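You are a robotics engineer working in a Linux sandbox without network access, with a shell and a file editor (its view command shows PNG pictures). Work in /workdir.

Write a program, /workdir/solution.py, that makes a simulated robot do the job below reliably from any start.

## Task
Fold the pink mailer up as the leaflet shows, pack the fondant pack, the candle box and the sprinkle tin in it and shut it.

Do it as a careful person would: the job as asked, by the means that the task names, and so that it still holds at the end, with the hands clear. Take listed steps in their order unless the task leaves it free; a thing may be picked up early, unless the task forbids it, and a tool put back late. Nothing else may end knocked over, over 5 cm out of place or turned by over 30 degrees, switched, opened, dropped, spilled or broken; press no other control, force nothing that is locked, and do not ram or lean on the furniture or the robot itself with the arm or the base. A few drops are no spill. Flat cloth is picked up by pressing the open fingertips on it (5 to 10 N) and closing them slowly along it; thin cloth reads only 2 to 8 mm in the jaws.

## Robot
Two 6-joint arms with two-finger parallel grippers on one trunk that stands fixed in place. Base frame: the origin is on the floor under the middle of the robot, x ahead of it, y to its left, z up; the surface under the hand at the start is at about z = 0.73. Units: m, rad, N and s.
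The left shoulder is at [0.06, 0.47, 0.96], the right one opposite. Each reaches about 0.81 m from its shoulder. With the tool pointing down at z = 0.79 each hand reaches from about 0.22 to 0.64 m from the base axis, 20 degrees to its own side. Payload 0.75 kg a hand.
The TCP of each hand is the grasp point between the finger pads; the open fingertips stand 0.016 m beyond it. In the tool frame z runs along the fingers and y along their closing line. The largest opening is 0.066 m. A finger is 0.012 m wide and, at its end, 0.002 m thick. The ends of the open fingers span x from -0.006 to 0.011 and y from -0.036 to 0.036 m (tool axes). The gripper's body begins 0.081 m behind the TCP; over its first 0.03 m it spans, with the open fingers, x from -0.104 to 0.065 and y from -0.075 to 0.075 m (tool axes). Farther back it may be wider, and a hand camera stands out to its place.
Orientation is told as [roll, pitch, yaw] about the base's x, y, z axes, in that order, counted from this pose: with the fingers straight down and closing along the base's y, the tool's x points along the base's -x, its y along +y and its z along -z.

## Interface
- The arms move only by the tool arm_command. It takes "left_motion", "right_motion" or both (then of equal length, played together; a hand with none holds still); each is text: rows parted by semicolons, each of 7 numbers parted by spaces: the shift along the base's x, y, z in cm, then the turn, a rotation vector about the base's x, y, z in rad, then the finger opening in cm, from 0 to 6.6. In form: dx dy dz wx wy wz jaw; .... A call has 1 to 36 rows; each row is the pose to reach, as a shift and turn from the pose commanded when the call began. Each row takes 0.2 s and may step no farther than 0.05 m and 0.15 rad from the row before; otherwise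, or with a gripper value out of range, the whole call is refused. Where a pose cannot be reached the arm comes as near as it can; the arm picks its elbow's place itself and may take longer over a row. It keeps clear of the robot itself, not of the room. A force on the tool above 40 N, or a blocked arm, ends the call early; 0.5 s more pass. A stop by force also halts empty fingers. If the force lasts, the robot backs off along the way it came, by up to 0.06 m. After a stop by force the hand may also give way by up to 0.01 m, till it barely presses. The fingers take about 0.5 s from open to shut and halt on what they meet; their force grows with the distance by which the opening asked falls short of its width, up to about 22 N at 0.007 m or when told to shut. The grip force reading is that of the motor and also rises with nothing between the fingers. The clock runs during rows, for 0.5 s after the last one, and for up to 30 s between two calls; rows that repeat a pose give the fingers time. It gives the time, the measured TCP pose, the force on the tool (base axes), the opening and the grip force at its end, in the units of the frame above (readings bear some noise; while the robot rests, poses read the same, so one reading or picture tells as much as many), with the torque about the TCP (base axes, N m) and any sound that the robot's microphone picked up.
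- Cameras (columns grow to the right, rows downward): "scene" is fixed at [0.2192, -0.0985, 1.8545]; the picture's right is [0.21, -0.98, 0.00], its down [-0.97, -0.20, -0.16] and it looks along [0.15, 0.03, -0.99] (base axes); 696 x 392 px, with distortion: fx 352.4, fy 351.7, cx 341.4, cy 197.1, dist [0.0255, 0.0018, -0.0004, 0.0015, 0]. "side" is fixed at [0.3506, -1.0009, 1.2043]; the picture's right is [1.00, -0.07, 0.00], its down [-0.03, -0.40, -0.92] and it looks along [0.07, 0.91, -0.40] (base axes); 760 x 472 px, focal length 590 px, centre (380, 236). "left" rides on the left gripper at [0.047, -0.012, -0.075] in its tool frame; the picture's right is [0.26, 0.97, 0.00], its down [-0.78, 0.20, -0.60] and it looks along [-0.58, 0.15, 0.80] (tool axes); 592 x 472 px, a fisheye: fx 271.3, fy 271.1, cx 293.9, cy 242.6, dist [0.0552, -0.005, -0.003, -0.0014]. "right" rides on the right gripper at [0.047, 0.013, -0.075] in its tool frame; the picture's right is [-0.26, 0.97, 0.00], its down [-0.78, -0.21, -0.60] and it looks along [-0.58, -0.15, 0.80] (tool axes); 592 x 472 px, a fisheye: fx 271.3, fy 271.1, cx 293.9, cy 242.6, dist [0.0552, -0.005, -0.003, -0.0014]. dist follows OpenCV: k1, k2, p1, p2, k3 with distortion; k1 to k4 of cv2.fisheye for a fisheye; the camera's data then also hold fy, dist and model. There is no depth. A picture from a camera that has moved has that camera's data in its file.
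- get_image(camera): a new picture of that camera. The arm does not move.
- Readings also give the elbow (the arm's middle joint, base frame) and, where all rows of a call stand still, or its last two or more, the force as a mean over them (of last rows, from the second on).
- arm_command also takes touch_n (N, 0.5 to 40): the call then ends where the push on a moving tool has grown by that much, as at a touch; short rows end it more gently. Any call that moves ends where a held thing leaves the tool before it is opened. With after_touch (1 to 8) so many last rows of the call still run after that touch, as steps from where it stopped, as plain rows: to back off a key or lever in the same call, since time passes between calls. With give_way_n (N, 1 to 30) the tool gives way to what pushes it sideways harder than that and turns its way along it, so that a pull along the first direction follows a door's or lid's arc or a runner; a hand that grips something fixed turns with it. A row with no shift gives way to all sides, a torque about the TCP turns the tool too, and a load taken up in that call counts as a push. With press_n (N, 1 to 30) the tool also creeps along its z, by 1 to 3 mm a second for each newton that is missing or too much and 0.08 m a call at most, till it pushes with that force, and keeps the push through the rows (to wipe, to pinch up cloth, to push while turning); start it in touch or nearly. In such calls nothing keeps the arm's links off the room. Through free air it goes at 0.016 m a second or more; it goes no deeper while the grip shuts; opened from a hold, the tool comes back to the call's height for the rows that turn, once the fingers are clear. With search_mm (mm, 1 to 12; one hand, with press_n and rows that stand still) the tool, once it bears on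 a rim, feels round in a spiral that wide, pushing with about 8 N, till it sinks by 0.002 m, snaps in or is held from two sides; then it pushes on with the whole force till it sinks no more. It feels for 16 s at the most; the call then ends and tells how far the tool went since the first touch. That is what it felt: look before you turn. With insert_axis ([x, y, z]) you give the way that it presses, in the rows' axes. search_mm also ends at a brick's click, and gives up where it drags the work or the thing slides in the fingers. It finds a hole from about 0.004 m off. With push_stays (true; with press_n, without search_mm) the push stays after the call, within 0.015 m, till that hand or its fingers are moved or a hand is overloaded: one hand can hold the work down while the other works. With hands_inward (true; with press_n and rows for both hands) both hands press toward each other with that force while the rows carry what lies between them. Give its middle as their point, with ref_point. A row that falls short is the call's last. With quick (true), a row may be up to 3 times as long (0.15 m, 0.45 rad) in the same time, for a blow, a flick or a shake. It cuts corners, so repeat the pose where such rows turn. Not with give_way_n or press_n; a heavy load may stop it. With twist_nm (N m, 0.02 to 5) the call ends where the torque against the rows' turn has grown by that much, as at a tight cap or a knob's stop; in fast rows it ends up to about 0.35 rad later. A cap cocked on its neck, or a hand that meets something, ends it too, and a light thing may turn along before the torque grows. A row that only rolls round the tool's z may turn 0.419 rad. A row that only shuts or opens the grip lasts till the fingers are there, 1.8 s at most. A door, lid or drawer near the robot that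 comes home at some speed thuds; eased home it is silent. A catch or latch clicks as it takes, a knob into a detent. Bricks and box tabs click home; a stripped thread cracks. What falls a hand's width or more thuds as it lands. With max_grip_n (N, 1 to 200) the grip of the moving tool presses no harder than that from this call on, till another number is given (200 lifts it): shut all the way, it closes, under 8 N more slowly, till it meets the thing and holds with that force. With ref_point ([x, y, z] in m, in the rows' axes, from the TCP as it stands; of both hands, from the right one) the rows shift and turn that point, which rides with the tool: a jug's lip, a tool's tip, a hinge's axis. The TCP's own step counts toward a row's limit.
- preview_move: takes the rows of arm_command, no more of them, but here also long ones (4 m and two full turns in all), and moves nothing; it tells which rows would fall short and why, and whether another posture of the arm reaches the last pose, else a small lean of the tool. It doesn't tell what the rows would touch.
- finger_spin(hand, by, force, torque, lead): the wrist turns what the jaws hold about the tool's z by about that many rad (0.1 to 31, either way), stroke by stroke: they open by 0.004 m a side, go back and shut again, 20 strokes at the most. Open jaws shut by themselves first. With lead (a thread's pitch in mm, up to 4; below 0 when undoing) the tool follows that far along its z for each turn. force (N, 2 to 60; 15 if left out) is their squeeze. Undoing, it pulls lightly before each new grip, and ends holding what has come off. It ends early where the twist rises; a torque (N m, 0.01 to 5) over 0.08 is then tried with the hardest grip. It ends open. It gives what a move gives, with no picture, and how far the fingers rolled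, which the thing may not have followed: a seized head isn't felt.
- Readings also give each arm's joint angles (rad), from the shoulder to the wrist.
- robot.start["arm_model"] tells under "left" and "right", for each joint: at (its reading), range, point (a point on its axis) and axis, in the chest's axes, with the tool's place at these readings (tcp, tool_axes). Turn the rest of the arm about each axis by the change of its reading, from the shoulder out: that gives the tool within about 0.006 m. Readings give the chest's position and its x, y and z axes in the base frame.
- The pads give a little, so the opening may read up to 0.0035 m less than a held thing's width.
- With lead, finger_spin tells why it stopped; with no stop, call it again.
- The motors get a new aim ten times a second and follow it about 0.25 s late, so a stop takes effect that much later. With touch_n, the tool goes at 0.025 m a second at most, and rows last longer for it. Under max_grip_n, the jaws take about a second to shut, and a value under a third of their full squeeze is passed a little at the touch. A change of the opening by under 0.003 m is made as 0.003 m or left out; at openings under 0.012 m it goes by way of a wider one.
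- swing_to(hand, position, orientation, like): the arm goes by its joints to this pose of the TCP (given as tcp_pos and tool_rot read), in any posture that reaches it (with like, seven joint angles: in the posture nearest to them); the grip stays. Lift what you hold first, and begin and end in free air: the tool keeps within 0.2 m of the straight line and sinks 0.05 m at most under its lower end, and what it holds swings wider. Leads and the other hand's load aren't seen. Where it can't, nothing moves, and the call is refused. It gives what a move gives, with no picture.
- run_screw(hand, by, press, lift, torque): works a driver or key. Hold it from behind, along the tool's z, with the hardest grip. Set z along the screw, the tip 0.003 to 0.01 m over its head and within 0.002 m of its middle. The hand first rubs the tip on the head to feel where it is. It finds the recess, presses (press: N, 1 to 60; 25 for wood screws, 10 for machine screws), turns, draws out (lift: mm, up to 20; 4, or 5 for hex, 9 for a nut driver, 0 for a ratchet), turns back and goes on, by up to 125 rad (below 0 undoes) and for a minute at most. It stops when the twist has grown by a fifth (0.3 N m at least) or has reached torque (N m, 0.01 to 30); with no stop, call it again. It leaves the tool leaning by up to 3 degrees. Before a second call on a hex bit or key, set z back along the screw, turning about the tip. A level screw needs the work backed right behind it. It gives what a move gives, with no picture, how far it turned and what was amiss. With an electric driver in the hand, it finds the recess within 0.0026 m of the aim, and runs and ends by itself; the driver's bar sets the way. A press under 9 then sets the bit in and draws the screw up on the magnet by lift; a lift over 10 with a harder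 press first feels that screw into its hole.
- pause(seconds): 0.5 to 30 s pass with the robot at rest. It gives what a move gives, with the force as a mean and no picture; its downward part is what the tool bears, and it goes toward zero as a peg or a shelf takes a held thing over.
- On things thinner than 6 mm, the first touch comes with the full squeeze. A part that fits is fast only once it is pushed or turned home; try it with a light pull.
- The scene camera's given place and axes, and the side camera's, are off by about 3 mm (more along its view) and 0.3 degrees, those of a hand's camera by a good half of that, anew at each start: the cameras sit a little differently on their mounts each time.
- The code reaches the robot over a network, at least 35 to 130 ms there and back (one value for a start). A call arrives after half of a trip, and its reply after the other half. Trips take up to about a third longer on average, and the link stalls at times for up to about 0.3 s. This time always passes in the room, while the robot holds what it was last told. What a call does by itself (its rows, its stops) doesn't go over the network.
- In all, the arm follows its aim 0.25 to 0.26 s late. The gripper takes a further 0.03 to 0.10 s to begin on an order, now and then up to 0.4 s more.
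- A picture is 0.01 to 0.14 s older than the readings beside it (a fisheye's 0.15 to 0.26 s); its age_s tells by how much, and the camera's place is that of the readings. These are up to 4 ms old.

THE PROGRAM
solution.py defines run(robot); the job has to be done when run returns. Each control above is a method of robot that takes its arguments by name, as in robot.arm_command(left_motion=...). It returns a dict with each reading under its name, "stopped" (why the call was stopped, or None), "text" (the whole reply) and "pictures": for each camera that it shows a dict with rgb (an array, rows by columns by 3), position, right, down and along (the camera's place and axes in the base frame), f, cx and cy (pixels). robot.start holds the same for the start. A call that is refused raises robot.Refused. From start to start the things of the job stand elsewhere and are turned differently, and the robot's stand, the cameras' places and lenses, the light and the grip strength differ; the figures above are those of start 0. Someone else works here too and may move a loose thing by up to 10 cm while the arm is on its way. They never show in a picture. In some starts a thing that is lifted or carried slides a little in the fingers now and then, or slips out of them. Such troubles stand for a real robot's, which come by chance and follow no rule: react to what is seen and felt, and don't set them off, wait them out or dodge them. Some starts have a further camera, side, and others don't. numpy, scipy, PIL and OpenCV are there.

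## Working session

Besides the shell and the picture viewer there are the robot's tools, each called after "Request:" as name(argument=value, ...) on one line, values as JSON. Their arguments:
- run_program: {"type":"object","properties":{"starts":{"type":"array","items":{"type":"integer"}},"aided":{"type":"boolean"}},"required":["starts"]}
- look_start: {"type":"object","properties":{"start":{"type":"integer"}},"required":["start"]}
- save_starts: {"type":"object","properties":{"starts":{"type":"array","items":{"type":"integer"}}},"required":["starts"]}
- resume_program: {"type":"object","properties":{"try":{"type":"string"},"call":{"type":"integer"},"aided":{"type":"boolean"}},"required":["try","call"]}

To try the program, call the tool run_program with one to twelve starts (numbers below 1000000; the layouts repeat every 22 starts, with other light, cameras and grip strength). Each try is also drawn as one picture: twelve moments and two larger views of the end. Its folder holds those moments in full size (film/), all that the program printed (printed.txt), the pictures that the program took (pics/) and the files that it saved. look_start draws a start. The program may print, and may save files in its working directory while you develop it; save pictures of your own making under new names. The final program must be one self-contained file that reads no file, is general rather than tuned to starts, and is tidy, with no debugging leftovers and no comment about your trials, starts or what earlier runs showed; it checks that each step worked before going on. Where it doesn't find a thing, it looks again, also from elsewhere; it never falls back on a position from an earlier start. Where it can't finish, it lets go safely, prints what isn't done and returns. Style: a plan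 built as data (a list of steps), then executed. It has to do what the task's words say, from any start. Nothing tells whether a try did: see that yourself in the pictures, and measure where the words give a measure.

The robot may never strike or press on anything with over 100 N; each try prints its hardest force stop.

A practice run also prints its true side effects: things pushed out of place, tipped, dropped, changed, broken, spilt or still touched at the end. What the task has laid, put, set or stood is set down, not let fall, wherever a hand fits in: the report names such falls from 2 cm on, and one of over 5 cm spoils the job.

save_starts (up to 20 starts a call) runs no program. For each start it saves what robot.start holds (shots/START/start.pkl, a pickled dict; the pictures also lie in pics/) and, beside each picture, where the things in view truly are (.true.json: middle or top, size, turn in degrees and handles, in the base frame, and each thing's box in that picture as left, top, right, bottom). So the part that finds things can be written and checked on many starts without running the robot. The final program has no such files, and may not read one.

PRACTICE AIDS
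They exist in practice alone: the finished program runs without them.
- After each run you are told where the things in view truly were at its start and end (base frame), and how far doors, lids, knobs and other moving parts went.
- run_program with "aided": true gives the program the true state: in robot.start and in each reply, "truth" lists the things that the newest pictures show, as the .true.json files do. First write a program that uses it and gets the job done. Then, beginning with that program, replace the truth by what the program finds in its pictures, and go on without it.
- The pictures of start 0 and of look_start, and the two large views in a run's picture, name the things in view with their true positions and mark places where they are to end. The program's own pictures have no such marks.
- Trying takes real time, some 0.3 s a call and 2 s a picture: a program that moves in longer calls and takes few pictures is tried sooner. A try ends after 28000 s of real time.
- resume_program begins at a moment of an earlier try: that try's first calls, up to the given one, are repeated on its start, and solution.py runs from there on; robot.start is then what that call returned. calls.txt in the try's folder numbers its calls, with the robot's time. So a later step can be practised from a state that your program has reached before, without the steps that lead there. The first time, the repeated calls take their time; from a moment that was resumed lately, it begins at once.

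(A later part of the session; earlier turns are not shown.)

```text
truly, at the start (base frame, m): pink mailer middle [0.366, -0.311, 0.731], turned -75.0 degrees; fondant pack middle [0.463, 0.101, 0.746], turned -112.0 degrees; pink mailer inside top [0.369, -0.309, 0.733], turned -75.0 degrees; candle box middle [0.549, 0.074, 0.746], turned -103.0 degrees; sprinkle tin middle [0.377, 0.127, 0.746], turned -107.0 degrees; goods board middle [0.463, 0.101, 0.734], turned -107.0 degrees; pink mailer left outer wall middle [0.331, -0.185, 0.731], turned to -0.0 degrees (shut 90.0, open 0.0); pink mailer back wall middle [0.458, -0.285, 0.731], turned to -0.0 degrees (shut 90.0, open 0.0); pink mailer left back ear middle [0.425, -0.173, 0.731], turned to 0.0 degrees (shut 90.0, open 0.0); pink mailer front wall middle [0.274, -0.336, 0.731], turned to 0.0 degrees (shut 90.0, open 0.0); pink mailer left wall top middle [0.32, -0.147, 0.731], turned to 0.0 degrees (shut 90.0, open 0.0); pink mailer left front ear middle [0.244, -0.223, 0.731], turned to -0.0 degrees (shut 90.0, open 0.0); pink mailer left inner wall middle [0.31, -0.109, 0.731], turned to 0.0 degrees (shut 90.0, open 0.0); pink mailer right outer wall middle [0.4, -0.436, 0.731], turned to -0.0 degrees (shut 90.0, open 0.0); pink mailer right back ear middle [0.487, -0.398, 0.731], turned to 0.0 degrees (shut 90.0, open 0.0); pink mailer lid middle [0.548, -0.26, 0.731], turned to -0.0 degrees (shut 90.0, open 0.0)
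truly, at the end (base frame, m): pink mailer right wall top middle [0.322, -0.271, 0.804], turned to 94.5 degrees (shut 90.0, open 0.0); pink mailer right outer wall middle [0.321, -0.274, 0.768], turned to 89.7 degrees (shut 90.0, open 0.0); pink mailer right inner wall middle [0.322, -0.267, 0.768], turned to 84.9 degrees (shut 90.0, open 0.0); pink mailer right lid wing middle [0.325, -0.26, 0.775], turned to 95.8 degrees (shut 90.0, open 0.0); goods board middle [0.463, 0.101, 0.734], turned -107.0 degrees; pink mailer left wall top middle [0.344, -0.092, 0.805], turned to 80.6 degrees (shut 90.0, open 0.0); pink mailer lid middle [0.333, -0.181, 0.802], turned to 91.1 degrees (shut 90.0, open 0.0); pink mailer left outer wall middle [0.344, -0.088, 0.768], turned to 89.7 degrees (shut 90.0, open 0.0); pink mailer left inner wall middle [0.344, -0.095, 0.77], turned to 98.8 degrees (shut 90.0, open 0.0); pink mailer tuck flap middle [0.277, -0.174, 0.767], turned to 88.6 degrees (shut 90.0, open 0.0); pink mailer front wall middle [0.274, -0.174, 0.768], turned to 89.3 degrees (shut 90.0, open 0.0); pink mailer back wall middle [0.391, -0.188, 0.768], turned to 91.0 degrees (shut 90.0, open 0.0)
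truly, parts that move: pink mailer left outer wall turns from 90 (shut) to 0 (open) degrees: -0 at the start, -1.3 to 90.4 on the way, 89.7 at the end; pink mailer back wall turns from 90 (shut) to 0 (open) degrees: -0 at the start, -0 to 137.2 on the way, 91 at the end; pink mailer left back ear turns from 90 (shut) to 0 (open) degrees: 0 at the start, -3.2 to 156.8 on the way, 90.1 at the end; pink mailer front wall turns from 90 (shut) to 0 (open) degrees: 0 at the start, 0 to 142.6 on the way, 89.3 at the end; pink mailer left wall top turns from 90 (shut) to 0 (open) degrees: 0 at the start, -0.2 to 98.1 on the way, 80.6 at the end; pink mailer left front ear turns from 90 (shut) to 0 (open) degrees: -0 at the start, -12.9 to 165.3 on the way, 90.3 at the end; pink mailer left inner wall turns from 90 (shut) to 0 (open) degrees: 0 at the start, 0 to 109.2 on the way, 98.8 at the end; pink mailer right outer wall turns from 90 (shut) to 0 (open) degrees: -0 at the start, -0 to 90.4 on the way, 89.7 at the end
lift the back wall: the card is not bent far enough
lift the front wall: the card is not bent far enough
pack the candle box: the left arm stopped short (stopped in row 1 (left hand): the held thing left the tool; the commanded pose is now the measured one)

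start 145: the program ran to its end; ended at 1378 s after 618 calls; force stops 0; side effects: none; picture: runs/069_start145/film.png
truly, at the start (base frame, m): pink mailer middle [0.347, -0.303, 0.731], turned -79.0 degrees; fondant pack middle [0.486, 0.041, 0.746], turned -162.0 degrees; pink mailer inside top [0.351, -0.302, 0.733], turned -79.0 degrees; candle box middle [0.521, -0.042, 0.746], turned -153.0 degrees; sprinkle tin middle [0.451, 0.124, 0.746], turned -157.0 degrees; pink mailer right outer wall middle [0.373, -0.43, 0.731], turned to -0.0 degrees (shut 90.0, open 0.0); pink mailer right wall top middle [0.38, -0.469, 0.731], turned to 0.0 degrees (shut 90.0, open 0.0); pink mailer right back ear middle [0.462, -0.398, 0.731], turned to 0.0 degrees (shut 90.0, open 0.0); pink mailer right front ear middle [0.278, -0.436, 0.731], turned to -0.0 degrees (shut 90.0, open 0.0); pink mailer back wall middle [0.441, -0.284, 0.731], turned to -0.0 degrees (shut 90.0, open 0.0); pink mailer right inner wall middle [0.388, -0.508, 0.731], turned to 0.0 degrees (shut 90.0, open 0.0); pink mailer front wall middle [0.254, -0.322, 0.731], turned to 0.0 degrees (shut 90.0, open 0.0); pink mailer right lid wing middle [0.554, -0.372, 0.731], turned to 0.0 degrees (shut 90.0, open 0.0); pink mailer lid middle [0.533, -0.265, 0.731], turned to -0.0 degrees (shut 90.0, open 0.0); pink mailer left outer wall middle [0.321, -0.175, 0.731], turned to -0.0 degrees (shut 90.0, open 0.0); pink mailer left back ear middle [0.416, -0.17, 0.731], turned to 0.0 degrees (shut 90.0, open 0.0)
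truly, at the end (base frame, m): pink mailer right wall top middle [0.325, -0.265, 0.804], turned to 93.8 degrees (shut 90.0, open 0.0); pink mailer right outer wall middle [0.324, -0.269, 0.768], turned to 89.6 degrees (shut 90.0, open 0.0); pink mailer right inner wall middle [0.325, -0.262, 0.768], turned to 85.6 degrees (shut 90.0, open 0.0); pink mailer right lid wing middle [0.327, -0.255, 0.775], turned to 95.9 degrees (shut 90.0, open 0.0); pink mailer left wall top middle [0.343, -0.086, 0.804], turned to 93.8 degrees (shut 90.0, open 0.0); goods board middle [0.488, 0.042, 0.734], turned -157.0 degrees; pink mailer lid middle [0.334, -0.176, 0.802], turned to 91.1 degrees (shut 90.0, open 0.0); pink mailer left outer wall middle [0.344, -0.083, 0.768], turned to 89.6 degrees (shut 90.0, open 0.0); pink mailer left inner wall middle [0.343, -0.09, 0.768], turned to 85.6 degrees (shut 90.0, open 0.0); pink mailer left lid wing middle [0.344, -0.096, 0.775], turned to 92.6 degrees (shut 90.0, open 0.0); pink mailer tuck flap middle [0.278, -0.17, 0.767], turned to 88.6 degrees (shut 90.0, open 0.0); pink mailer front wall middle [0.275, -0.17, 0.768], turned to 89.3 degrees (shut 90.0, open 0.0); pink mailer back wall middle [0.392, -0.182, 0.768], turned to 91.0 degrees (shut 90.0, open 0.0)
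truly, parts that move: pink mailer right outer wall turns from 90 (shut) to 0 (open) degrees: -0 at the start, -0 to 90.4 on the way, 89.6 at the end; pink mailer right wall top turns from 90 (shut) to 0 (open) degrees: 0 at the start, 0 to 95 on the way, 93.8 at the end; pink mailer right back ear turns from 90 (shut) to 0 (open) degrees: 0 at the start, -1.1 to 155.8 on the way, 89.5 at the end; pink mailer right front ear turns from 90 (shut) to 0 (open) degrees: -0 at the start, -13.2 to 160.8 on the way, 89.5 at the end; pink mailer back wall turns from 90 (shut) to 0 (open) degrees: -0 at the start, -0 to 136.9 on the way, 91 at the end; pink mailer right inner wall turns from 90 (shut) to 0 (open) degrees: 0 at the start, 0 to 109.9 on the way, 85.6 at the end; pink mailer front wall turns from 90 (shut) to 0 (open) degrees: 0 at the start, 0 to 142.7 on the way, 89.3 at the end; pink mailer right lid wing turns from 90 (shut) to 0 (open) degrees: 0 at the start, -1.5 to 161.5 on the way, 95.9 at the end
lift the front wall: the card is not bent far enough

start 152: the program ran to its end; ended at 1303 s after 613 calls; force stops 0; side effects: none; picture: runs/069_start152/film.png
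truly, at the start (base frame, m): pink mailer middle [0.268, -0.294, 0.731], turned -73.0 degrees; fondant pack middle [0.359, 0.106, 0.746], turned 83.0 degrees; pink mailer inside top [0.271, -0.293, 0.733], turned -73.0 degrees; candle box middle [0.269, 0.109, 0.746], turned 92.0 degrees; sprinkle tin middle [0.448, 0.103, 0.746], turned 88.0 degrees; pink mailer right back ear middle [0.392, -0.378, 0.731], turned to 0.0 degrees (shut 90.0, open 0.0); pink mailer right lid wing middle [0.481, -0.343, 0.731], turned to 0.0 degrees (shut 90.0, open 0.0); goods board middle [0.359, 0.106, 0.734], turned 88.0 degrees; pink mailer back wall middle [0.359, -0.266, 0.731], turned to -0.0 degrees (shut 90.0, open 0.0); pink mailer lid middle [0.449, -0.239, 0.731], turned to -0.0 degrees (shut 90.0, open 0.0); pink mailer right outer wall middle [0.306, -0.419, 0.731], turned to -0.0 degrees (shut 90.0, open 0.0); pink mailer left lid wing middle [0.417, -0.134, 0.731], turned to 0.0 degrees (shut 90.0, open 0.0); pink mailer right wall top middle [0.317, -0.457, 0.731], turned to 0.0 degrees (shut 90.0, open 0.0); pink mailer left back ear middle [0.324, -0.156, 0.731], turned to 0.0 degrees (shut 90.0, open 0.0); pink mailer right inner wall middle [0.329, -0.494, 0.731], turned to 0.0 degrees (shut 90.0, open 0.0); pink mailer tuck flap middle [0.535, -0.213, 0.731], turned to -0.0 degrees (shut 90.0, open 0.0)
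truly, at the end (base frame, m): goods board middle [0.359, 0.105, 0.734], turned 88.0 degrees; pink mailer right wall top middle [0.314, -0.272, 0.804], turned to 93.9 degrees (shut 90.0, open 0.0); pink mailer right outer wall middle [0.314, -0.275, 0.768], turned to 89.6 degrees (shut 90.0, open 0.0); pink mailer right inner wall middle [0.315, -0.268, 0.768], turned to 85.6 degrees (shut 90.0, open 0.0); pink mailer right lid wing middle [0.317, -0.261, 0.775], turned to 96.4 degrees (shut 90.0, open 0.0); pink mailer left wall top middle [0.34, -0.093, 0.805], turned to 81.2 degrees (shut 90.0, open 0.0); pink mailer lid middle [0.327, -0.183, 0.802], turned to 91.3 degrees (shut 90.0, open 0.0); pink mailer left outer wall middle [0.341, -0.09, 0.768], turned to 89.7 degrees (shut 90.0, open 0.0); pink mailer left inner wall middle [0.34, -0.097, 0.77], turned to 98.2 degrees (shut 90.0, open 0.0); pink mailer front wall middle [0.268, -0.174, 0.768], turned to 89.3 degrees (shut 90.0, open 0.0); pink mailer tuck flap middle [0.271, -0.174, 0.767], turned to 88.4 degrees (shut 90.0, open 0.0); pink mailer back wall middle [0.385, -0.191, 0.768], turned to 91.0 degrees (shut 90.0, open 0.0)
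truly, parts that move: pink mailer right back ear turns from 90 (shut) to 0 (open) degrees: 0 at the start, -0.8 to 156.2 on the way, 89.5 at the end; pink mailer right lid wing turns from 90 (shut) to 0 (open) degrees: 0 at the start, -1.5 to 162.4 on the way, 96.4 at the end; pink mailer back wall turns from 90 (shut) to 0 (open) degrees: -0 at the start, -0 to 138.8 on the way, 91 at the end; pink mailer lid turns from 90 (shut) to 0 (open) degrees: -0 at the start, -3.4 to 91.3 on the way, 91.3 at the end; pink mailer right outer wall turns from 90 (shut) to 0 (open) degrees: -0 at the start, -0 to 90.4 on the way, 89.6 at the end; pink mailer left lid wing turns from 90 (shut) to 0 (open) degrees: 0 at the start, -17 to 159.9 on the way, 94.9 at the end; pink mailer right wall top turns from 90 (shut) to 0 (open) degrees: 0 at the start, -0.1 to 94.9 on the way, 93.9 at the end; pink mailer left back ear turns from 90 (shut) to 0 (open) degrees: 0 at the start, -6.3 to 153 on the way, 90.1 at the end
lift the front wall: the card is not bent far enough

start 153: the program ran to its end; ended at 1328 s after 600 calls; force stops 0; side effects: none; picture: runs/069_start153/film.png
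truly, at the start (base frame, m): pink mailer middle [0.305, -0.291, 0.731], turned -90.0 degrees; fondant pack middle [0.479, 0.157, 0.746], turned -37.0 degrees; pink mailer inside top [0.309, -0.291, 0.733], turned -90.0 degrees; candle box middle [0.527, 0.233, 0.746], turned -28.0 degrees; sprinkle tin middle [0.431, 0.081, 0.746], turned -32.0 degrees; goods board middle [0.479, 0.157, 0.734], turned -32.0 degrees; pink mailer back wall middle [0.401, -0.291, 0.731], turned to -0.0 degrees (shut 90.0, open 0.0); pink mailer left inner wall middle [0.306, -0.082, 0.731], turned to 0.0 degrees (shut 90.0, open 0.0); pink mailer lid middle [0.495, -0.291, 0.731], turned to -0.0 degrees (shut 90.0, open 0.0); pink mailer right back ear middle [0.399, -0.408, 0.731], turned to 0.0 degrees (shut 90.0, open 0.0); pink mailer left back ear middle [0.4, -0.175, 0.731], turned to 0.0 degrees (shut 90.0, open 0.0); pink mailer right lid wing middle [0.494, -0.401, 0.731], turned to 0.0 degrees (shut 90.0, open 0.0); pink mailer left lid wing middle [0.495, -0.182, 0.731], turned to 0.0 degrees (shut 90.0, open 0.0); pink mailer right outer wall middle [0.305, -0.421, 0.731], turned to -0.0 degrees (shut 90.0, open 0.0); pink mailer left wall top middle [0.306, -0.121, 0.731], turned to 0.0 degrees (shut 90.0, open 0.0); pink mailer left outer wall middle [0.305, -0.161, 0.731], turned to -0.0 degrees (shut 90.0, open 0.0)
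truly, at the end (base frame, m): pink mailer right wall top middle [0.326, -0.273, 0.804], turned to 94.7 degrees (shut 90.0, open 0.0); pink mailer right outer wall middle [0.325, -0.276, 0.768], turned to 89.7 degrees (shut 90.0, open 0.0); pink mailer right inner wall middle [0.326, -0.269, 0.768], turned to 84.7 degrees (shut 90.0, open 0.0); pink mailer right lid wing middle [0.329, -0.261, 0.775], turned to 98.0 degrees (shut 90.0, open 0.0); goods board middle [0.481, 0.156, 0.734], turned -32.0 degrees; pink mailer lid middle [0.336, -0.184, 0.802], turned to 91.1 degrees (shut 90.0, open 0.0); pink mailer left wall top middle [0.346, -0.094, 0.805], turned to 81.5 degrees (shut 90.0, open 0.0); pink mailer left outer wall middle [0.347, -0.091, 0.768], turned to 89.7 degrees (shut 90.0, open 0.0); pink mailer tuck flap middle [0.28, -0.177, 0.767], turned to 88.6 degrees (shut 90.0, open 0.0); pink mailer front wall middle [0.277, -0.177, 0.768], turned to 89.3 degrees (shut 90.0, open 0.0); pink mailer left inner wall middle [0.346, -0.098, 0.77], turned to 97.8 degrees (shut 90.0, open 0.0); pink mailer back wall middle [0.394, -0.19, 0.768], turned to 91.0 degrees (shut 90.0, open 0.0)
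truly, parts that move: pink mailer back wall turns from 90 (shut) to 0 (open) degrees: -0 at the start, -0 to 137.3 on the way, 91 at the end; pink mailer left inner wall turns from 90 (shut) to 0 (open) degrees: 0 at the start, 0 to 110.4 on the way, 97.8 at the end; pink mailer lid turns from 90 (shut) to 0 (open) degrees: -0 at the start, -3.6 to 91.3 on the way, 91.1 at the end; pink mailer right back ear turns from 90 (shut) to 0 (open) degrees: 0 at the start, -1.1 to 155 on the way, 89.5 at the end; pink mailer left back ear turns from 90 (shut) to 0 (open) degrees: 0 at the start, -4 to 147.6 on the way, 90.1 at the end; pink mailer right lid wing turns from 90 (shut) to 0 (open) degrees: 0 at the start, -1.5 to 164.8 on the way, 98 at the end; pink mailer left lid wing turns from 90 (shut) to 0 (open) degrees: 0 at the start, -14.9 to 156.4 on the way, 92.9 at the end; pink mailer right outer wall turns from 90 (shut) to 0 (open) degrees: -0 at the start, -0 to 90.4 on the way, 89.7 at the end
lift the front wall: the card is not bent far enough
```

```bash
cd /workdir; awk '/== s[0-9]+ t=[0-9]+ 11 /{f=1} f' runs/069_start139/log.txt | cut -c1-260 | head -60; OMP_NUM_THREADS=1 python3 tr.py 069_start139 13 right; OMP_NUM_THREADS=1 python3 tr.py 069_start139 14 right; cat pk.py
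```

```text
== s267 t=565 11 fold the left back ear in
   carry [ 360. -210.  193.]
   TRUE (0.363 -0.206 194) front=88 rt=81
   TRUE@wait lbe=151 rt=94 ri=86
   measure@305   lbe 92/89
   TRUE lbe=89
== s306 t=656 12 fold the left front ear in
   TRUE@wait lfe=164
   measure@317   lfe 98/98
   TRUE lfe=98
== s318 t=689 13 lift the left edge
   TRUE@wait lt=13 li=34
   measure@338   li 12/15
   TRUE lt=0 li=15
== s339 t=726 14 raise the left wall
   TEXT 343 stopped in row 30 (right hand): the arm was blocked; the commanded pose is now the measured one
   FAILED@343 the right arm stopped short (stopped in row 30 (right hand): the arm was blocked; the commanded pose is now the measured one) ['raise_outer_wall:1332']
   TRUE (0.367 -0.205 196 tilt 3) lo=47 lt=10 li=31
   find@356   lo 0/41 lt 3/12 li 12/41
== s365 t=806 14 raise the left wall
   carry [ 360. -210.  193.]
   FAILED@370 the mailer is not where it was ['look:1880', 'look:1001', 'doubt_state:994']
   TRUE (0.267 -0.169 198) lo=31 lt=4
   find@379  [  2.8 -12.8  -1. ] tuck 14/1 lw 104/1 lo 34/23 lt 31/1 rw 104/2
== s386 t=898 14 raise the left wall
   carry [ 360. -210.  193.]
   look r@388 64/60  
   TRUE (0.362 -0.214 194)
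   TEXT 406 stopped in row 21 (right hand): the arm was blocked; the commanded pose is now the measured one
   FAILED@406 the right arm stopped short (stopped in row 21 (right hand): the arm was blocked; the commanded pose is now the measured one) ['raise_outer_wall:1332']
   TRUE (0.364 -0.208 196 tilt 1) lo=49
undone ['raise the left wall', 'bend its top', 'roll the left wall over', 'pack the fondant pack', 'pack the candle box', 'pack the sprinkle tin', 'fold the tuck flap', 'fold the left wing', 'fold the right wing', 'shut the lid', 'see that it stays shut']
   TRUE (0.262 -0.368 185 tilt 22) lid=-1 lo=42 lt=8 li=44
== s490 t=1036 end
# 069_start139
  319 [ -3. 218.  71.] err [ 2.2 -0.2 -2.9] push [0. 0. 0.] F [-9.  4. -5.] gap 66
  321 [ -3. 217.  18.] err [ 1.8 -1.2 -0.5] push [0. 0. 0.] F [ 1. -0.  4.] gap 66
  323 [ -2. 217.   5.] err [ 2.9 -1.2  1.2] push [ 0.  0. -7.] F [ 8. -2. 20.] gap 65
  324 [ -2. 215.   8.] err [ 3.3  0.5 -2.2] push [0. 0. 0.] F [-2.  2. -6.] gap 66
  325 [ -3. 215.  10.] err [ 1.8  0.2 -0.4] push [0. 0. 0.] F [-3.  2. -6.] gap 66
  326 [ -5. 213.  11.] err [-0.2 -1.1  0.8] push [0. 0. 0.] F [-1.  1. -6.] gap 66
  327 [ -5. 214.   4.] err [-0.3 -1.   0.1] push [ 0.  0. -3.] F [ 3. -0.  8.] gap 66
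  329 [ -6. 212.   4.] err [-1.   0.5  1.3] push [ -0. -10.  -1.] F [ 0. 12. 10.] gap 66
  330 [ -5. 200.  57.] err [-0.4 -0.1  1.3] push [-0. -7. -3.] F [-1.  4. -2.] gap 43
  331 [ -5. 200.  58.] err [-0.4 -0.8  2.3] push [-0. -7. -3.] F [-3.  5. -1.] gap 43
  333 [ -5. 195.  35.] err [-0.1 -9.9 -0.8] push [-0. -2. -1.] F [-2. -0.  3.] gap 64
  334 [ -4. 207.  65.] err [ 1.  -0.2 -0. ] push [0. 0. 0.] F [ 1. -2. -6.] gap 64
  335 [ -3. 236.  97.] err [ 1.7 -1.1  1.7] push [0. 0. 0.] F [-0. -1. -6.] gap 64
# 069_start139
  340 [ -9. 253.  54.] err [ 1.   0.8 -1. ] push [0. 0. 0.] F [ 8. -5.  4.] gap 0
  342 [ -9. 253.   4.] err [ 0.9  0.4 -1.2] push [0. 0. 0.] F [ 8. -4.  4.] gap 0
  343 [-18. 143. 136.] err [-8.4 66.8  2.9] push [0. 0. 0.] F [1. 0. 1.] gap 0
  346 [-17. 144. 135.] err [ 1.5  0.8 -1.2] push [0. 0. 0.] F [ 1. -0.  3.] gap 0
  347 [-23. 176. 223.] err [ 1.1 -1.1  1.1] push [0. 0. 0.] F [-0. -1. -6.] gap 28
  348 [158. 265. 203.] err [-1.4  1.1  3.5] push [0. 0. 0.] F [-6.  4.  2.] gap 66
  349 [159. 265. 204.] err [-0.4  0.9  3.6] push [0. 0. 0.] F [-0.  1.  1.] gap 66
  357 [ 11. 136. 203.] err [ 0.4 -0.  -0.4] push [0. 0. 0.] F [-0.  0.  1.] gap 66
  359 [ 12. 279. 170.] err [-1.2 -0.2 -0.2] push [0. 0. 0.] F [ 4. -9.  1.] gap 66
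  363 [ 61. 308. 169.] err [-1.1  1.9 -0.6] push [0. 0. 0.] F [ 0. -2.  2.] gap 66
  365 [ 46. 162. 201.] err [ 0.3 -0.1  0.7] push [0. 0. 0.] F [-5.  2.  2.] gap 66
"""pk.py RUN cols scale name[:x0,y0,x1,y1] ...  montage of a run's pictures (name = CALL number; "pk.py RUN lo hi" lists)"""
import sys,glob,cv2,numpy as np,os
d=sorted(glob.glob('/workdir/runs/%s*'%sys.argv[1]))[0]; cols=int(sys.argv[2]); sc=float(sys.argv[3]); ims=[]; crop=None
calls=[int(l.split()[0]) for l in open(d+'/calls.txt') if 'get_image' in l]; files=[f for f in sorted(glob.glob(d+'/pics/*.png'),key=lambda f:int(os.path.basename(f).split('_')[0])) if not os.path.basename(f).startswith('000')]
F=dict(zip(calls[-len(files):],files))
if len(sys.argv)==4: print(' '.join('%d%s'%(n,os.path.basename(f).split('_')[1][:2]) for n,f in F.items() if cols<=n<=sc)); sys.exit()
for a in sys.argv[4:]:
    n,*c=a.split(':'); crop=[int(k) for k in c[0].split(',')] if c and c[0] else (None if c else crop)
    f=F[int(n)]; i=cv2.imread(f)
    if f.endswith(('left.png','right.png')): i=cv2.rotate(i,cv2.ROTATE_180)
    if crop: i=i[crop[1]:crop[3],crop[0]:crop[2]]
    i=cv2.resize((255*(i/255.)**0.75).astype(np.uint8),None,fx=sc,fy=sc,interpolation=cv2.INTER_AREA if sc<1 else cv2.INTER_CUBIC)
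    cv2.putText(i,n,(3,14),0,0.5,(0,255,255),1); ims.append(i)
H=max(i.shape[0] for i in ims); Wd=max(i.shape[1] for i in ims); ims=[cv2.copyMakeBorder(i,0,H-i.shape[0],0,Wd-i.shape[1],0) for i in ims]
while len(ims)%cols: ims.append(ims[0]*0)
cv2.imwrite('/workdir/v/a.png',np.vstack([np.hstack(ims[k:k+cols]) for k in range(0,len(ims),cols)]))
```

View /workdir/runs/069_start139/film.png

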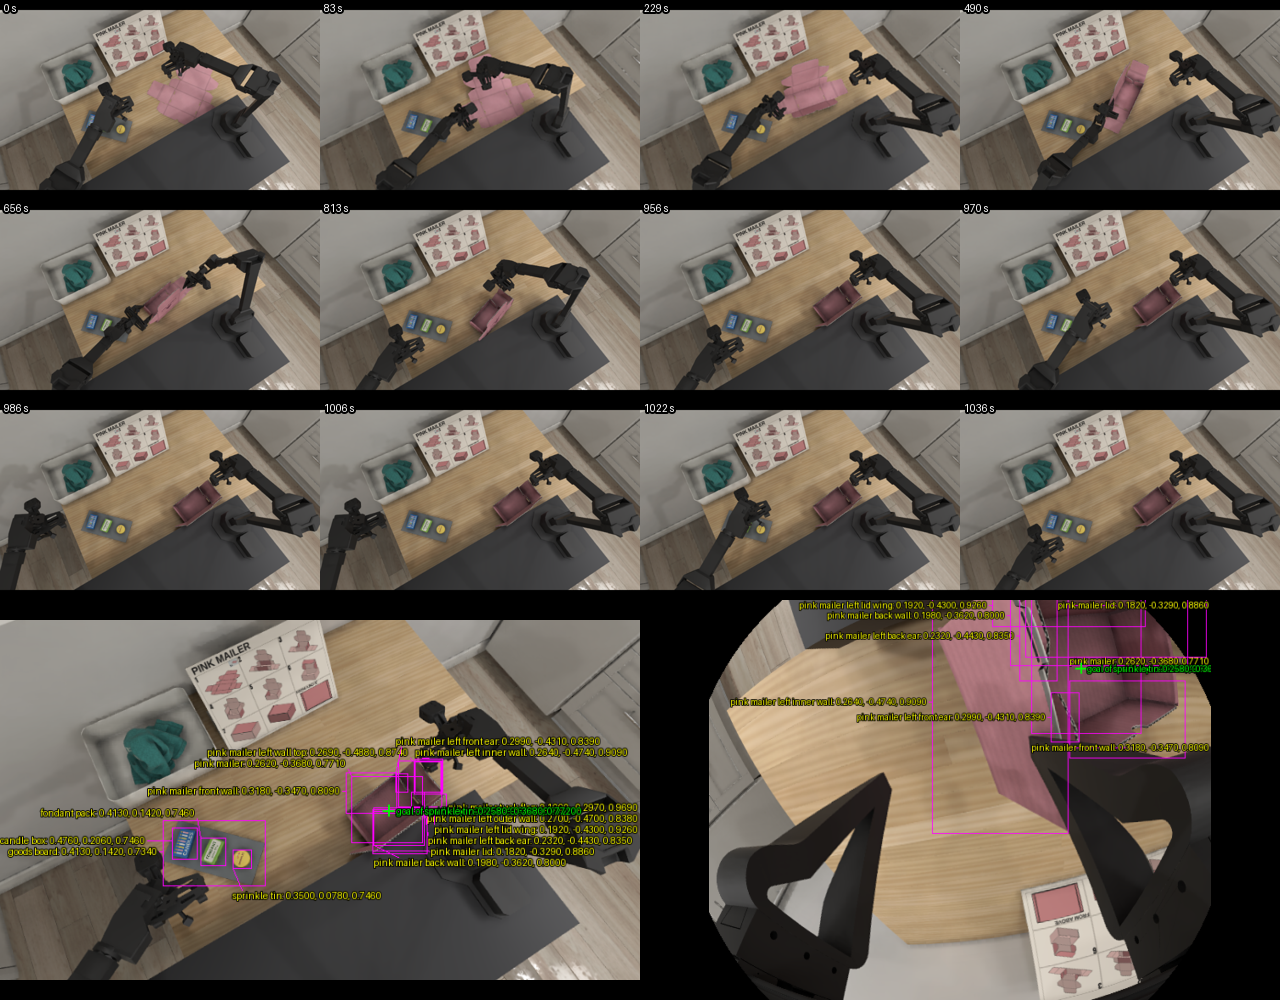

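```bash
cd /workdir && python3 pk.py 069_start139 335 420; sed -n '338,346p;400,412p' runs/069_start139/calls.txt | cut -c1-200; ls runs/069_start139/film runs/069_start139 | head -60 | tr '\n' ' '
```

```text
336sc 337le 338ri 339si 341ri 344si 345sc 354sc 355le 356ri 360sc 361le 362ri 367ri 368sc 369le 370ri 371si 372sc 377sc 378le 379ri 382sc 383le 384ri 388ri 394ri 395sc 396si 399le 402le 404ri 407si 408sc 417sc 418le 419ri
338 726.5 s get_image
339 728.6 s get_image
340 731.3 s arm_command
341 731.3 s get_image
342 732.7 s arm_command
343 739.6 s arm_command
344 739.7 s get_image
345 739.8 s get_image
346 740.6 s swing_to
400 928.3 s arm_command
401 931.1 s arm_command
402 931.2 s get_image
403 934.2 s arm_command
404 934.3 s get_image
405 935.7 s arm_command
406 940.7 s arm_command
407 940.8 s get_image
408 940.9 s get_image
409 941.7 s swing_to
410 944.3 s arm_command
411 946.7 s arm_command
412 947.5 s swing_to
runs/069_start139: calls.txt film film.png log.txt pics printed.txt s0.pkl s108.pkl s125.pkl s13.pkl s153.pkl s165.pkl s202.pkl s214.pkl s243.pkl s267.pkl s306.pkl s318.pkl s339.pkl s365.pkl s386.pkl s490.pkl s50.pkl s67.pkl solution.py trace.pkl views.pkl  runs/069_start139/film: 00_0s.png 01_83s.png 02_229s.png 03_490s.png 04_656s.png 05_813s.png 06_956s.png 07_970s.png 08_986s.png 09_1006s.png 10_1022s.png 11_1036s.png 
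```

```bash
cd /workdir && python3 pk.py 069_start139 3 0.85 341: 344 404 407 419 356
```

```text
(no output)
```

View /workdir/v/a.png

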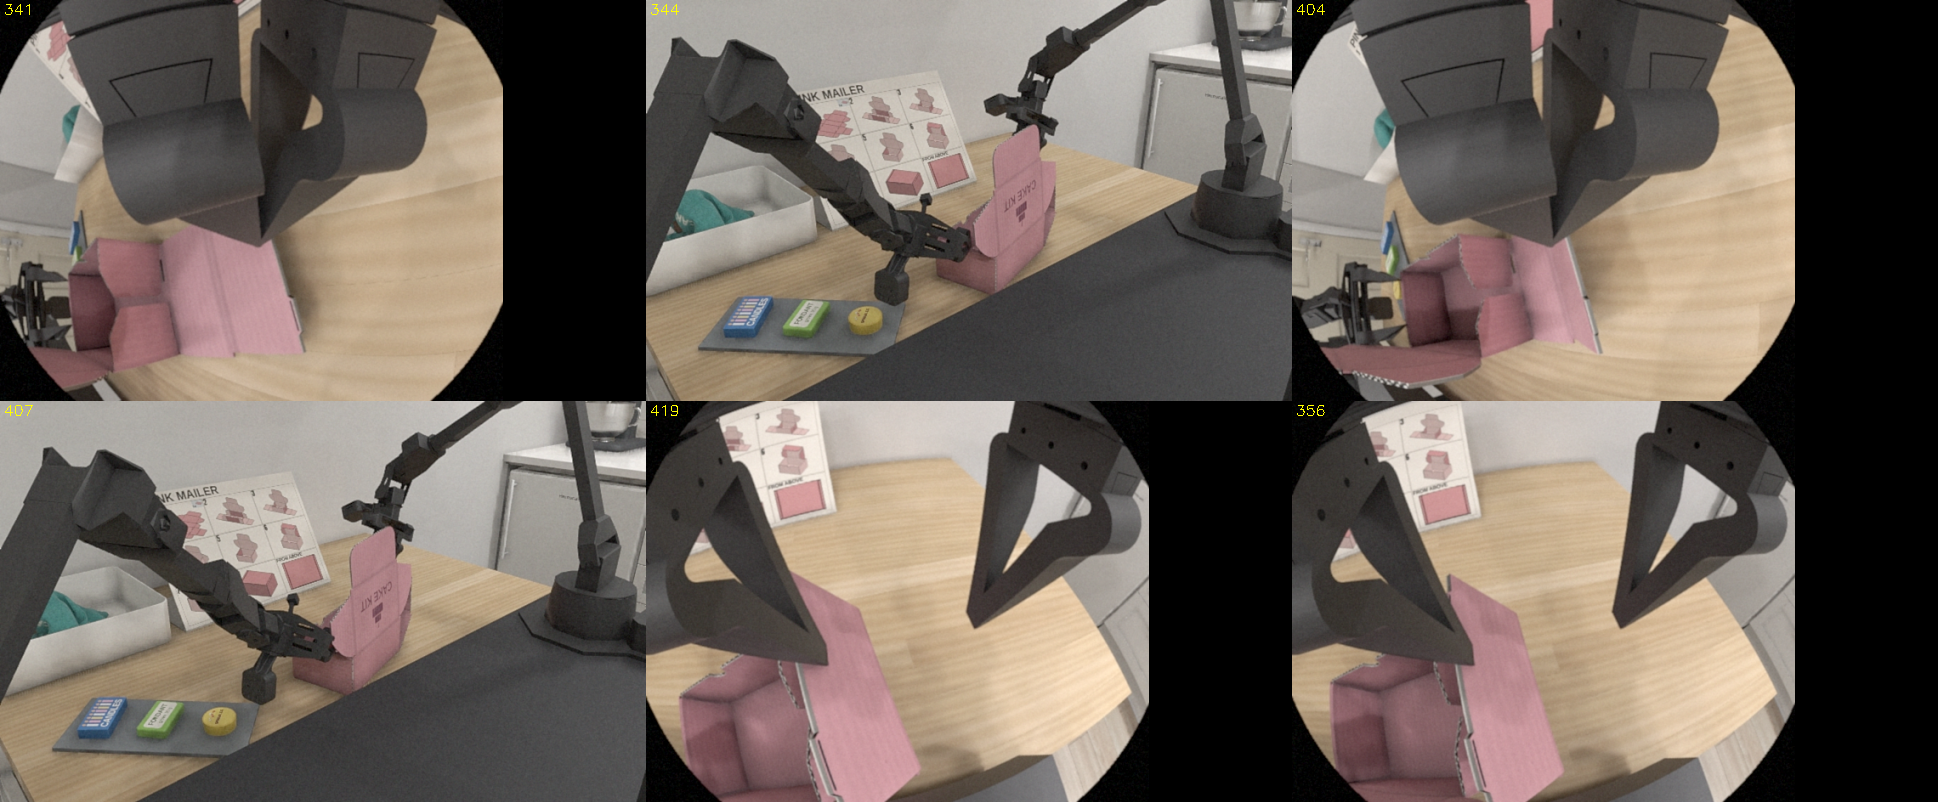

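```bash
cd /workdir && python3 pk.py 069_start139 2 2.6 356:0,120,330,472 419 && for s in 132 133 136 137 138 140 142 144 145 152 153; do echo "$s: $(OMP_NUM_THREADS=1 python3 tr.py 069_start$s 14 right | sed -n 3,4p | sed 's/push.*F/F/; s/  */ /g' | tr '\n' '|') $(grep -A2 ' 14 raise' runs/069_start$s/log.txt | sed -n 2p | cut -c1-60)"; done
```

```text
132:  397 [-10. 256. 4.] err [-0.2 2. -1.2] F [ 8. -2. 5.] gap 0| 398 [ -8. 81. 133.] err [ 2. 1.8 -0.4] F [-3. 1. -1.] gap 0|    TRUE@wait lo=86 lt=11 li=14
133:  364 [-10. 252. 9.] err [ 0.3 0.8 -2.4] F [ 7. -4. 6.] gap 0| 365 [ -8. 75. 131.] err [ 1.5 1. -0.5] F [0. 2. 0.] gap 0|    TRUE@wait lo=84 lt=11 li=25
136:  337 [-11. 251. 10.] err [-0.7 -0.5 0.5] F [ 8. -3. 4.] gap 0| 338 [-10. 77. 133.] err [-0.4 2.5 0.6] F [-0. 1. 3.] gap 0|    TRUE@wait lo=84 lt=11 li=26
137:  368 [-11. 253. 3.] err [-1.1 0.4 -1.6] F [ 8. -2. 4.] gap 0| 369 [ -9. 79. 133.] err [ 1.1 0.7 -1. ] F [-1. 2. -0.] gap 0|    TRUE@wait lo=86 lt=9 li=20
138:  359 [-10. 254. 6.] err [0.4 0.8 0.8] F [ 7. -3. 5.] gap 0| 360 [-11. 80. 135.] err [-1.3 1.9 1.5] F [-2. 1. 2.] gap 0|    look r@358 99/12  lid 12/0
140:  411 [-13. 257. 4.] err [-2.5 3.5 -0.8] F [ 8. -6. 5.] gap 0| 412 [-10. 79. 134.] err [0.1 1.5 0.3] F [-2. 2. 0.] gap 0|    TRUE@wait lo=85 lt=11 li=18
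142:  408 [-10. 255. 4.] err [-0.4 2. -1. ] F [ 7. -3. 5.] gap 0| 409 [-11. 80. 136.] err [-1.3 2.6 2.3] F [-3. 0. 1.] gap 0|    TRUE@wait lo=82 lt=8 li=27
144:  368 [-10. 253. 5.] err [ 0.1 -0.4 -0.1] F [ 7. -4. 5.] gap 0| 369 [ -9. 78. 134.] err [1.2 0.6 0.9] F [-2. 2. 0.] gap 0|    TRUE@wait lo=85 lt=9 li=21
145:  354 [-11. 251. 11.] err [-0.8 -0.2 -0.2] F [ 9. -3. 5.] gap 0| 355 [ -9. 75. 130.] err [ 1.5 1.2 -1.3] F [-1. 1. 5.] gap 0|    TRUE@wait lo=84 lt=12 li=26
152:  378 [ -9. 252. 5.] err [ 1.3 -0.6 -0.4] F [ 7. -4. 4.] gap 0| 379 [-11. 79. 133.] err [-0.6 1.5 -0.9] F [-6. 2. -1.] gap 0|    TRUE@wait lo=84 lt=7 li=24
153:  361 [-10. 253. 12.] err [-0.3 1.9 1.4] F [ 8. -2. 4.] gap 0| 362 [-12. 75. 132.] err [-1.7 0.9 -0.1] F [4. 2. 4.] gap 0|    TRUE@wait lo=83 lt=12 li=26
```

View /workdir/v/a.png

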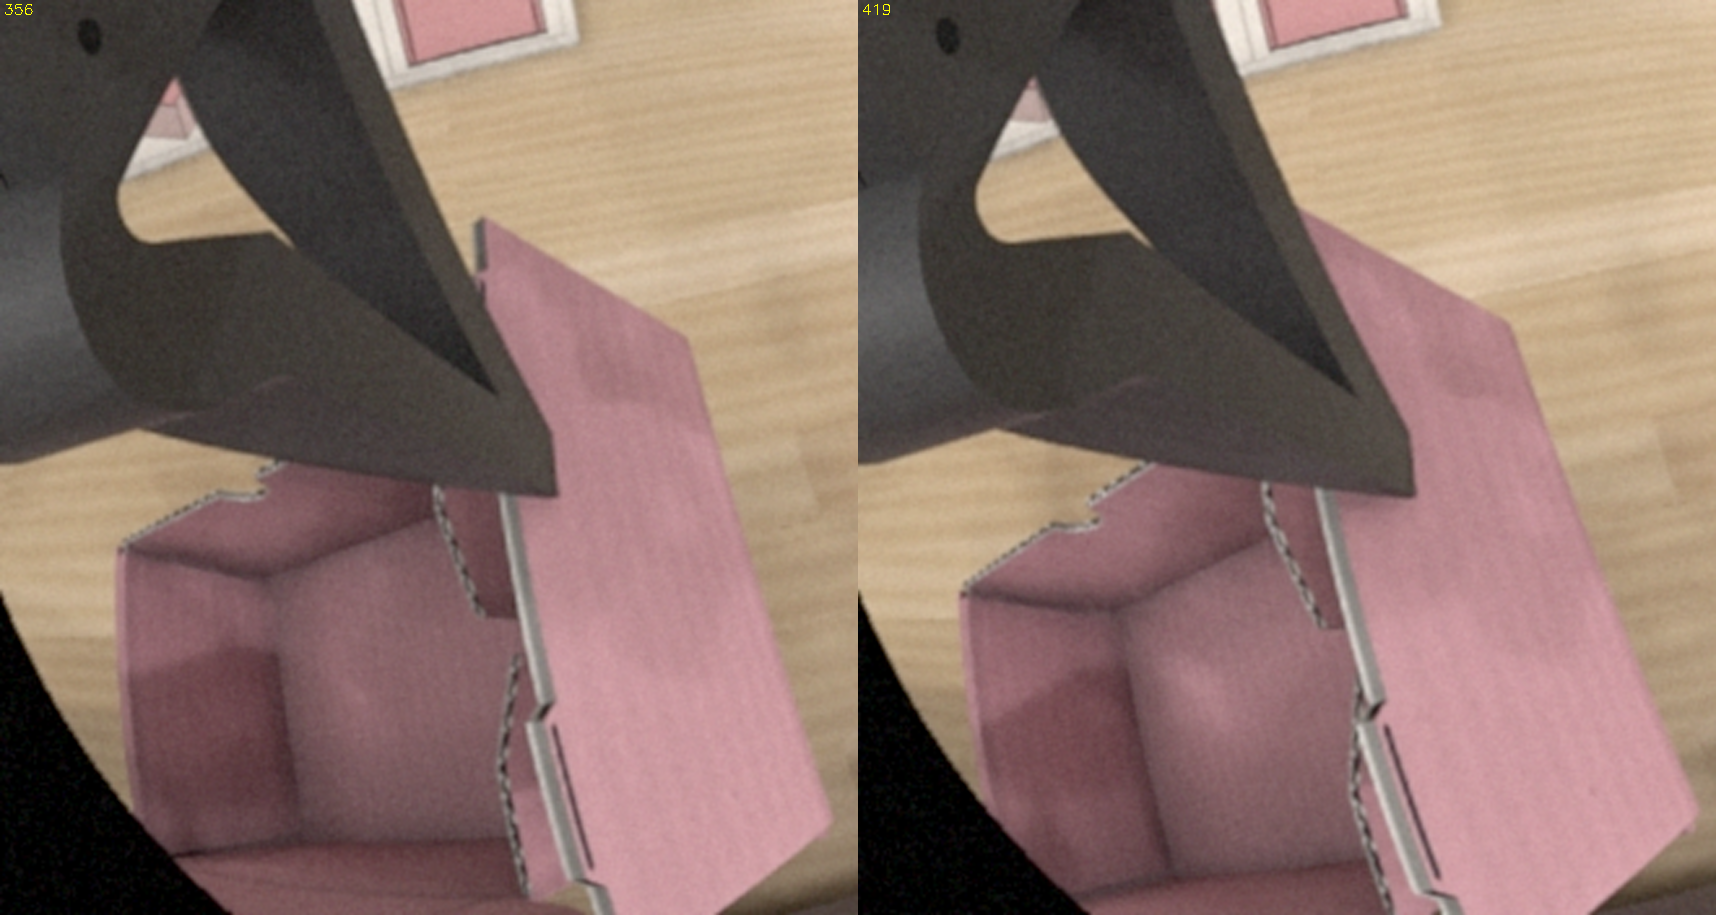

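```bash
cd /workdir; cat off.py | head -50; sed -n 1,75p src/p2.py
```

```text
"""offline helpers"""
import pickle,json,glob,time,sys,types
exec(open('/workdir/src/p1.py').read()); exec(open('/workdir/src/p2.py').read())
np.set_printoptions(precision=1,suppress=True,linewidth=200)
def armof(o,h,model):
    a=types.SimpleNamespace(chain=Chain(model[h],vec(0,0,.96)),tcp=np.array(o[h+'_tcp_pos']),rot=Rotation.from_euler('xyz',o[h+'_tool_rot']).as_matrix()@DOWN)
    a.q=a.chain.inverse(a.tcp,a.rot,np.array(o[h+'_joint angles'])[Chain.JOINTS],1e-3,2); return a
def draw(t,v,k=2,x=None):
    px,n,j=t.outline(v,t.x if x is None else x); im=(255*(v.rgb[:,:,::-1]/255.)**.75).astype(np.uint8); im[v.hidden>0]//=2
    im=cv2.resize(im,None,fx=k,fy=k,interpolation=cv2.INTER_CUBIC)
    for p in px: cv2.circle(im,tuple(np.round((p+.5)*k-.5).astype(int)),1,(0,255,0),-1)
    return cv2.rotate(im,cv2.ROTATE_180) if v.chain else im


# ---------------------------------------------------------------- seeing

class View:
    """One picture, with what is needed to match the blank to it."""

    def __init__(self, camera, picture, arm=None):
        self.camera, self.picture, self.rgb = camera, picture, picture['rgb']
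        self.rot = nearest_rotation([picture[key] for key in ('right', 'down', 'along')])
        self.position = np.array(picture['position'], float)
        self.chain = arm and arm.chain
        if arm:                                 # a hand's camera is kept in the tool frame
            self.q = arm.q.copy()
            self.rot, self.position = arm.rot.T @ self.rot, arm.rot.T @ (self.position - arm.tcp)
        colour = cv2.GaussianBlur(self.rgb.astype(np.float32), (0, 0), 0.7) + 4
        self.light = colour.mean(2)
        self.hue, self.saturation, _ = cv2.split(cv2.cvtColor(colour - 4, cv2.COLOR_RGB2HSV))
        self.pinkness = (colour[..., 0] + colour[..., 2] - 2 * colour[..., 1]) / (3 * self.light)
        pink = (self.pinkness > 0.09) & (self.light > 60)
        level = np.percentile(self.light[pink], 75) if pink.sum() > 200 else 150
        dark = cv2.morphologyEx((self.light < 0.42 * level).astype(np.uint8), cv2.MORPH_OPEN, np.ones((7, 7), np.uint8))
        self.hidden = cv2.dilate(dark, np.ones((5, 5), np.uint8))

    @cached_property
    def borders(self):
        """Rays across each place where pink ends in the picture, from 3.5 pixels inside to 3.5 outside."""
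        slope = np.dstack([cv2.Sobel(self.pinkness, -1, *order) for order in ((1, 0), (0, 1))])
        ridge = cv2.Canny(*(1000 * slope).astype(np.int16).transpose(2, 0, 1).copy(), 100, 100, L2gradient=True)
        rows, columns = (a[::4] for a in np.nonzero(ridge))
        out = -slope[rows, columns] / np.linalg.norm(slope[rows, columns], axis=1, keepdims=True)
        line = np.c_[columns, rows] + np.linspace(-3.5, 3.5, 6)[:, None, None] * out
        pink, hidden = self.sample(self.pinkness, line, 0), self.sample(self.hidden, line, 1)
        return self.rays(line[:, (pink[1] > 0.07) & (pink[1] - pink[4] > 0.05) & ~hidden.any(0)])

    def pixels(self, local):
        """Where points given in the camera's frame show."""
        p = self.picture
        x, y, z = np.moveaxis(local, -1, 0)
        if p.get('model') == 'fisheye':
            r = np.hypot(x, y) + 1e-12
            angle = np.arctan2(r, z)
            scale = angle * np.polyval([*p['dist'][::-1], 1], np.minimum(angle, 1.3) ** 2) / r
            a, b = scale * x, scale * y
        else:
            a, b = x / z, y / z
            if 'dist' in p:
                k1, k2, p1, p2, k3 = p['dist']
                r2 = a * a + b * b
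                scale = np.polyval([k3, k2, k1, 1], r2)
                a, b = (a * scale + 2 * p1 * a * b + p2 * (r2 + 2 * a * a),
                        b * scale + p1 * (r2 + 2 * b * b) + 2 * p2 * a * b)
        return np.stack([p['f'] * a + p['cx'], p.get('fy', p['f']) * b + p['cy']], -1)

    def rays(self, pixels):
        """The unit rays through pixels, in the camera's frame."""
        p = self.picture
        guess = (pixels - (p['cx'], p['cy'])) / p['f']
        for _ in range(6):
            r = np.linalg.norm(guess, axis=-1, keepdims=True) + 1e-12
            angle = r if p.get('model') == 'fisheye' else np.arctan(r)
            rays = np.concatenate([guess / r * np.sin(angle), np.cos(angle)], -1)
            guess = guess + 0.9 * (pixels - self.pixels(rays)) / p['f']
        return rays

    def sample(self, image, pixels, outside):
        return map_coordinates(image, [pixels[..., 1], pixels[..., 0]], order=1, cval=outside, output=np.float32)


class Fit(namedtuple('Fit', 'hits misses')):
    """How many of the outline's points that should show in the pictures do, and how many don't."""

    @property
    def good(self):
        return self.misses < max(0.25 * self.hits, 15)
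```

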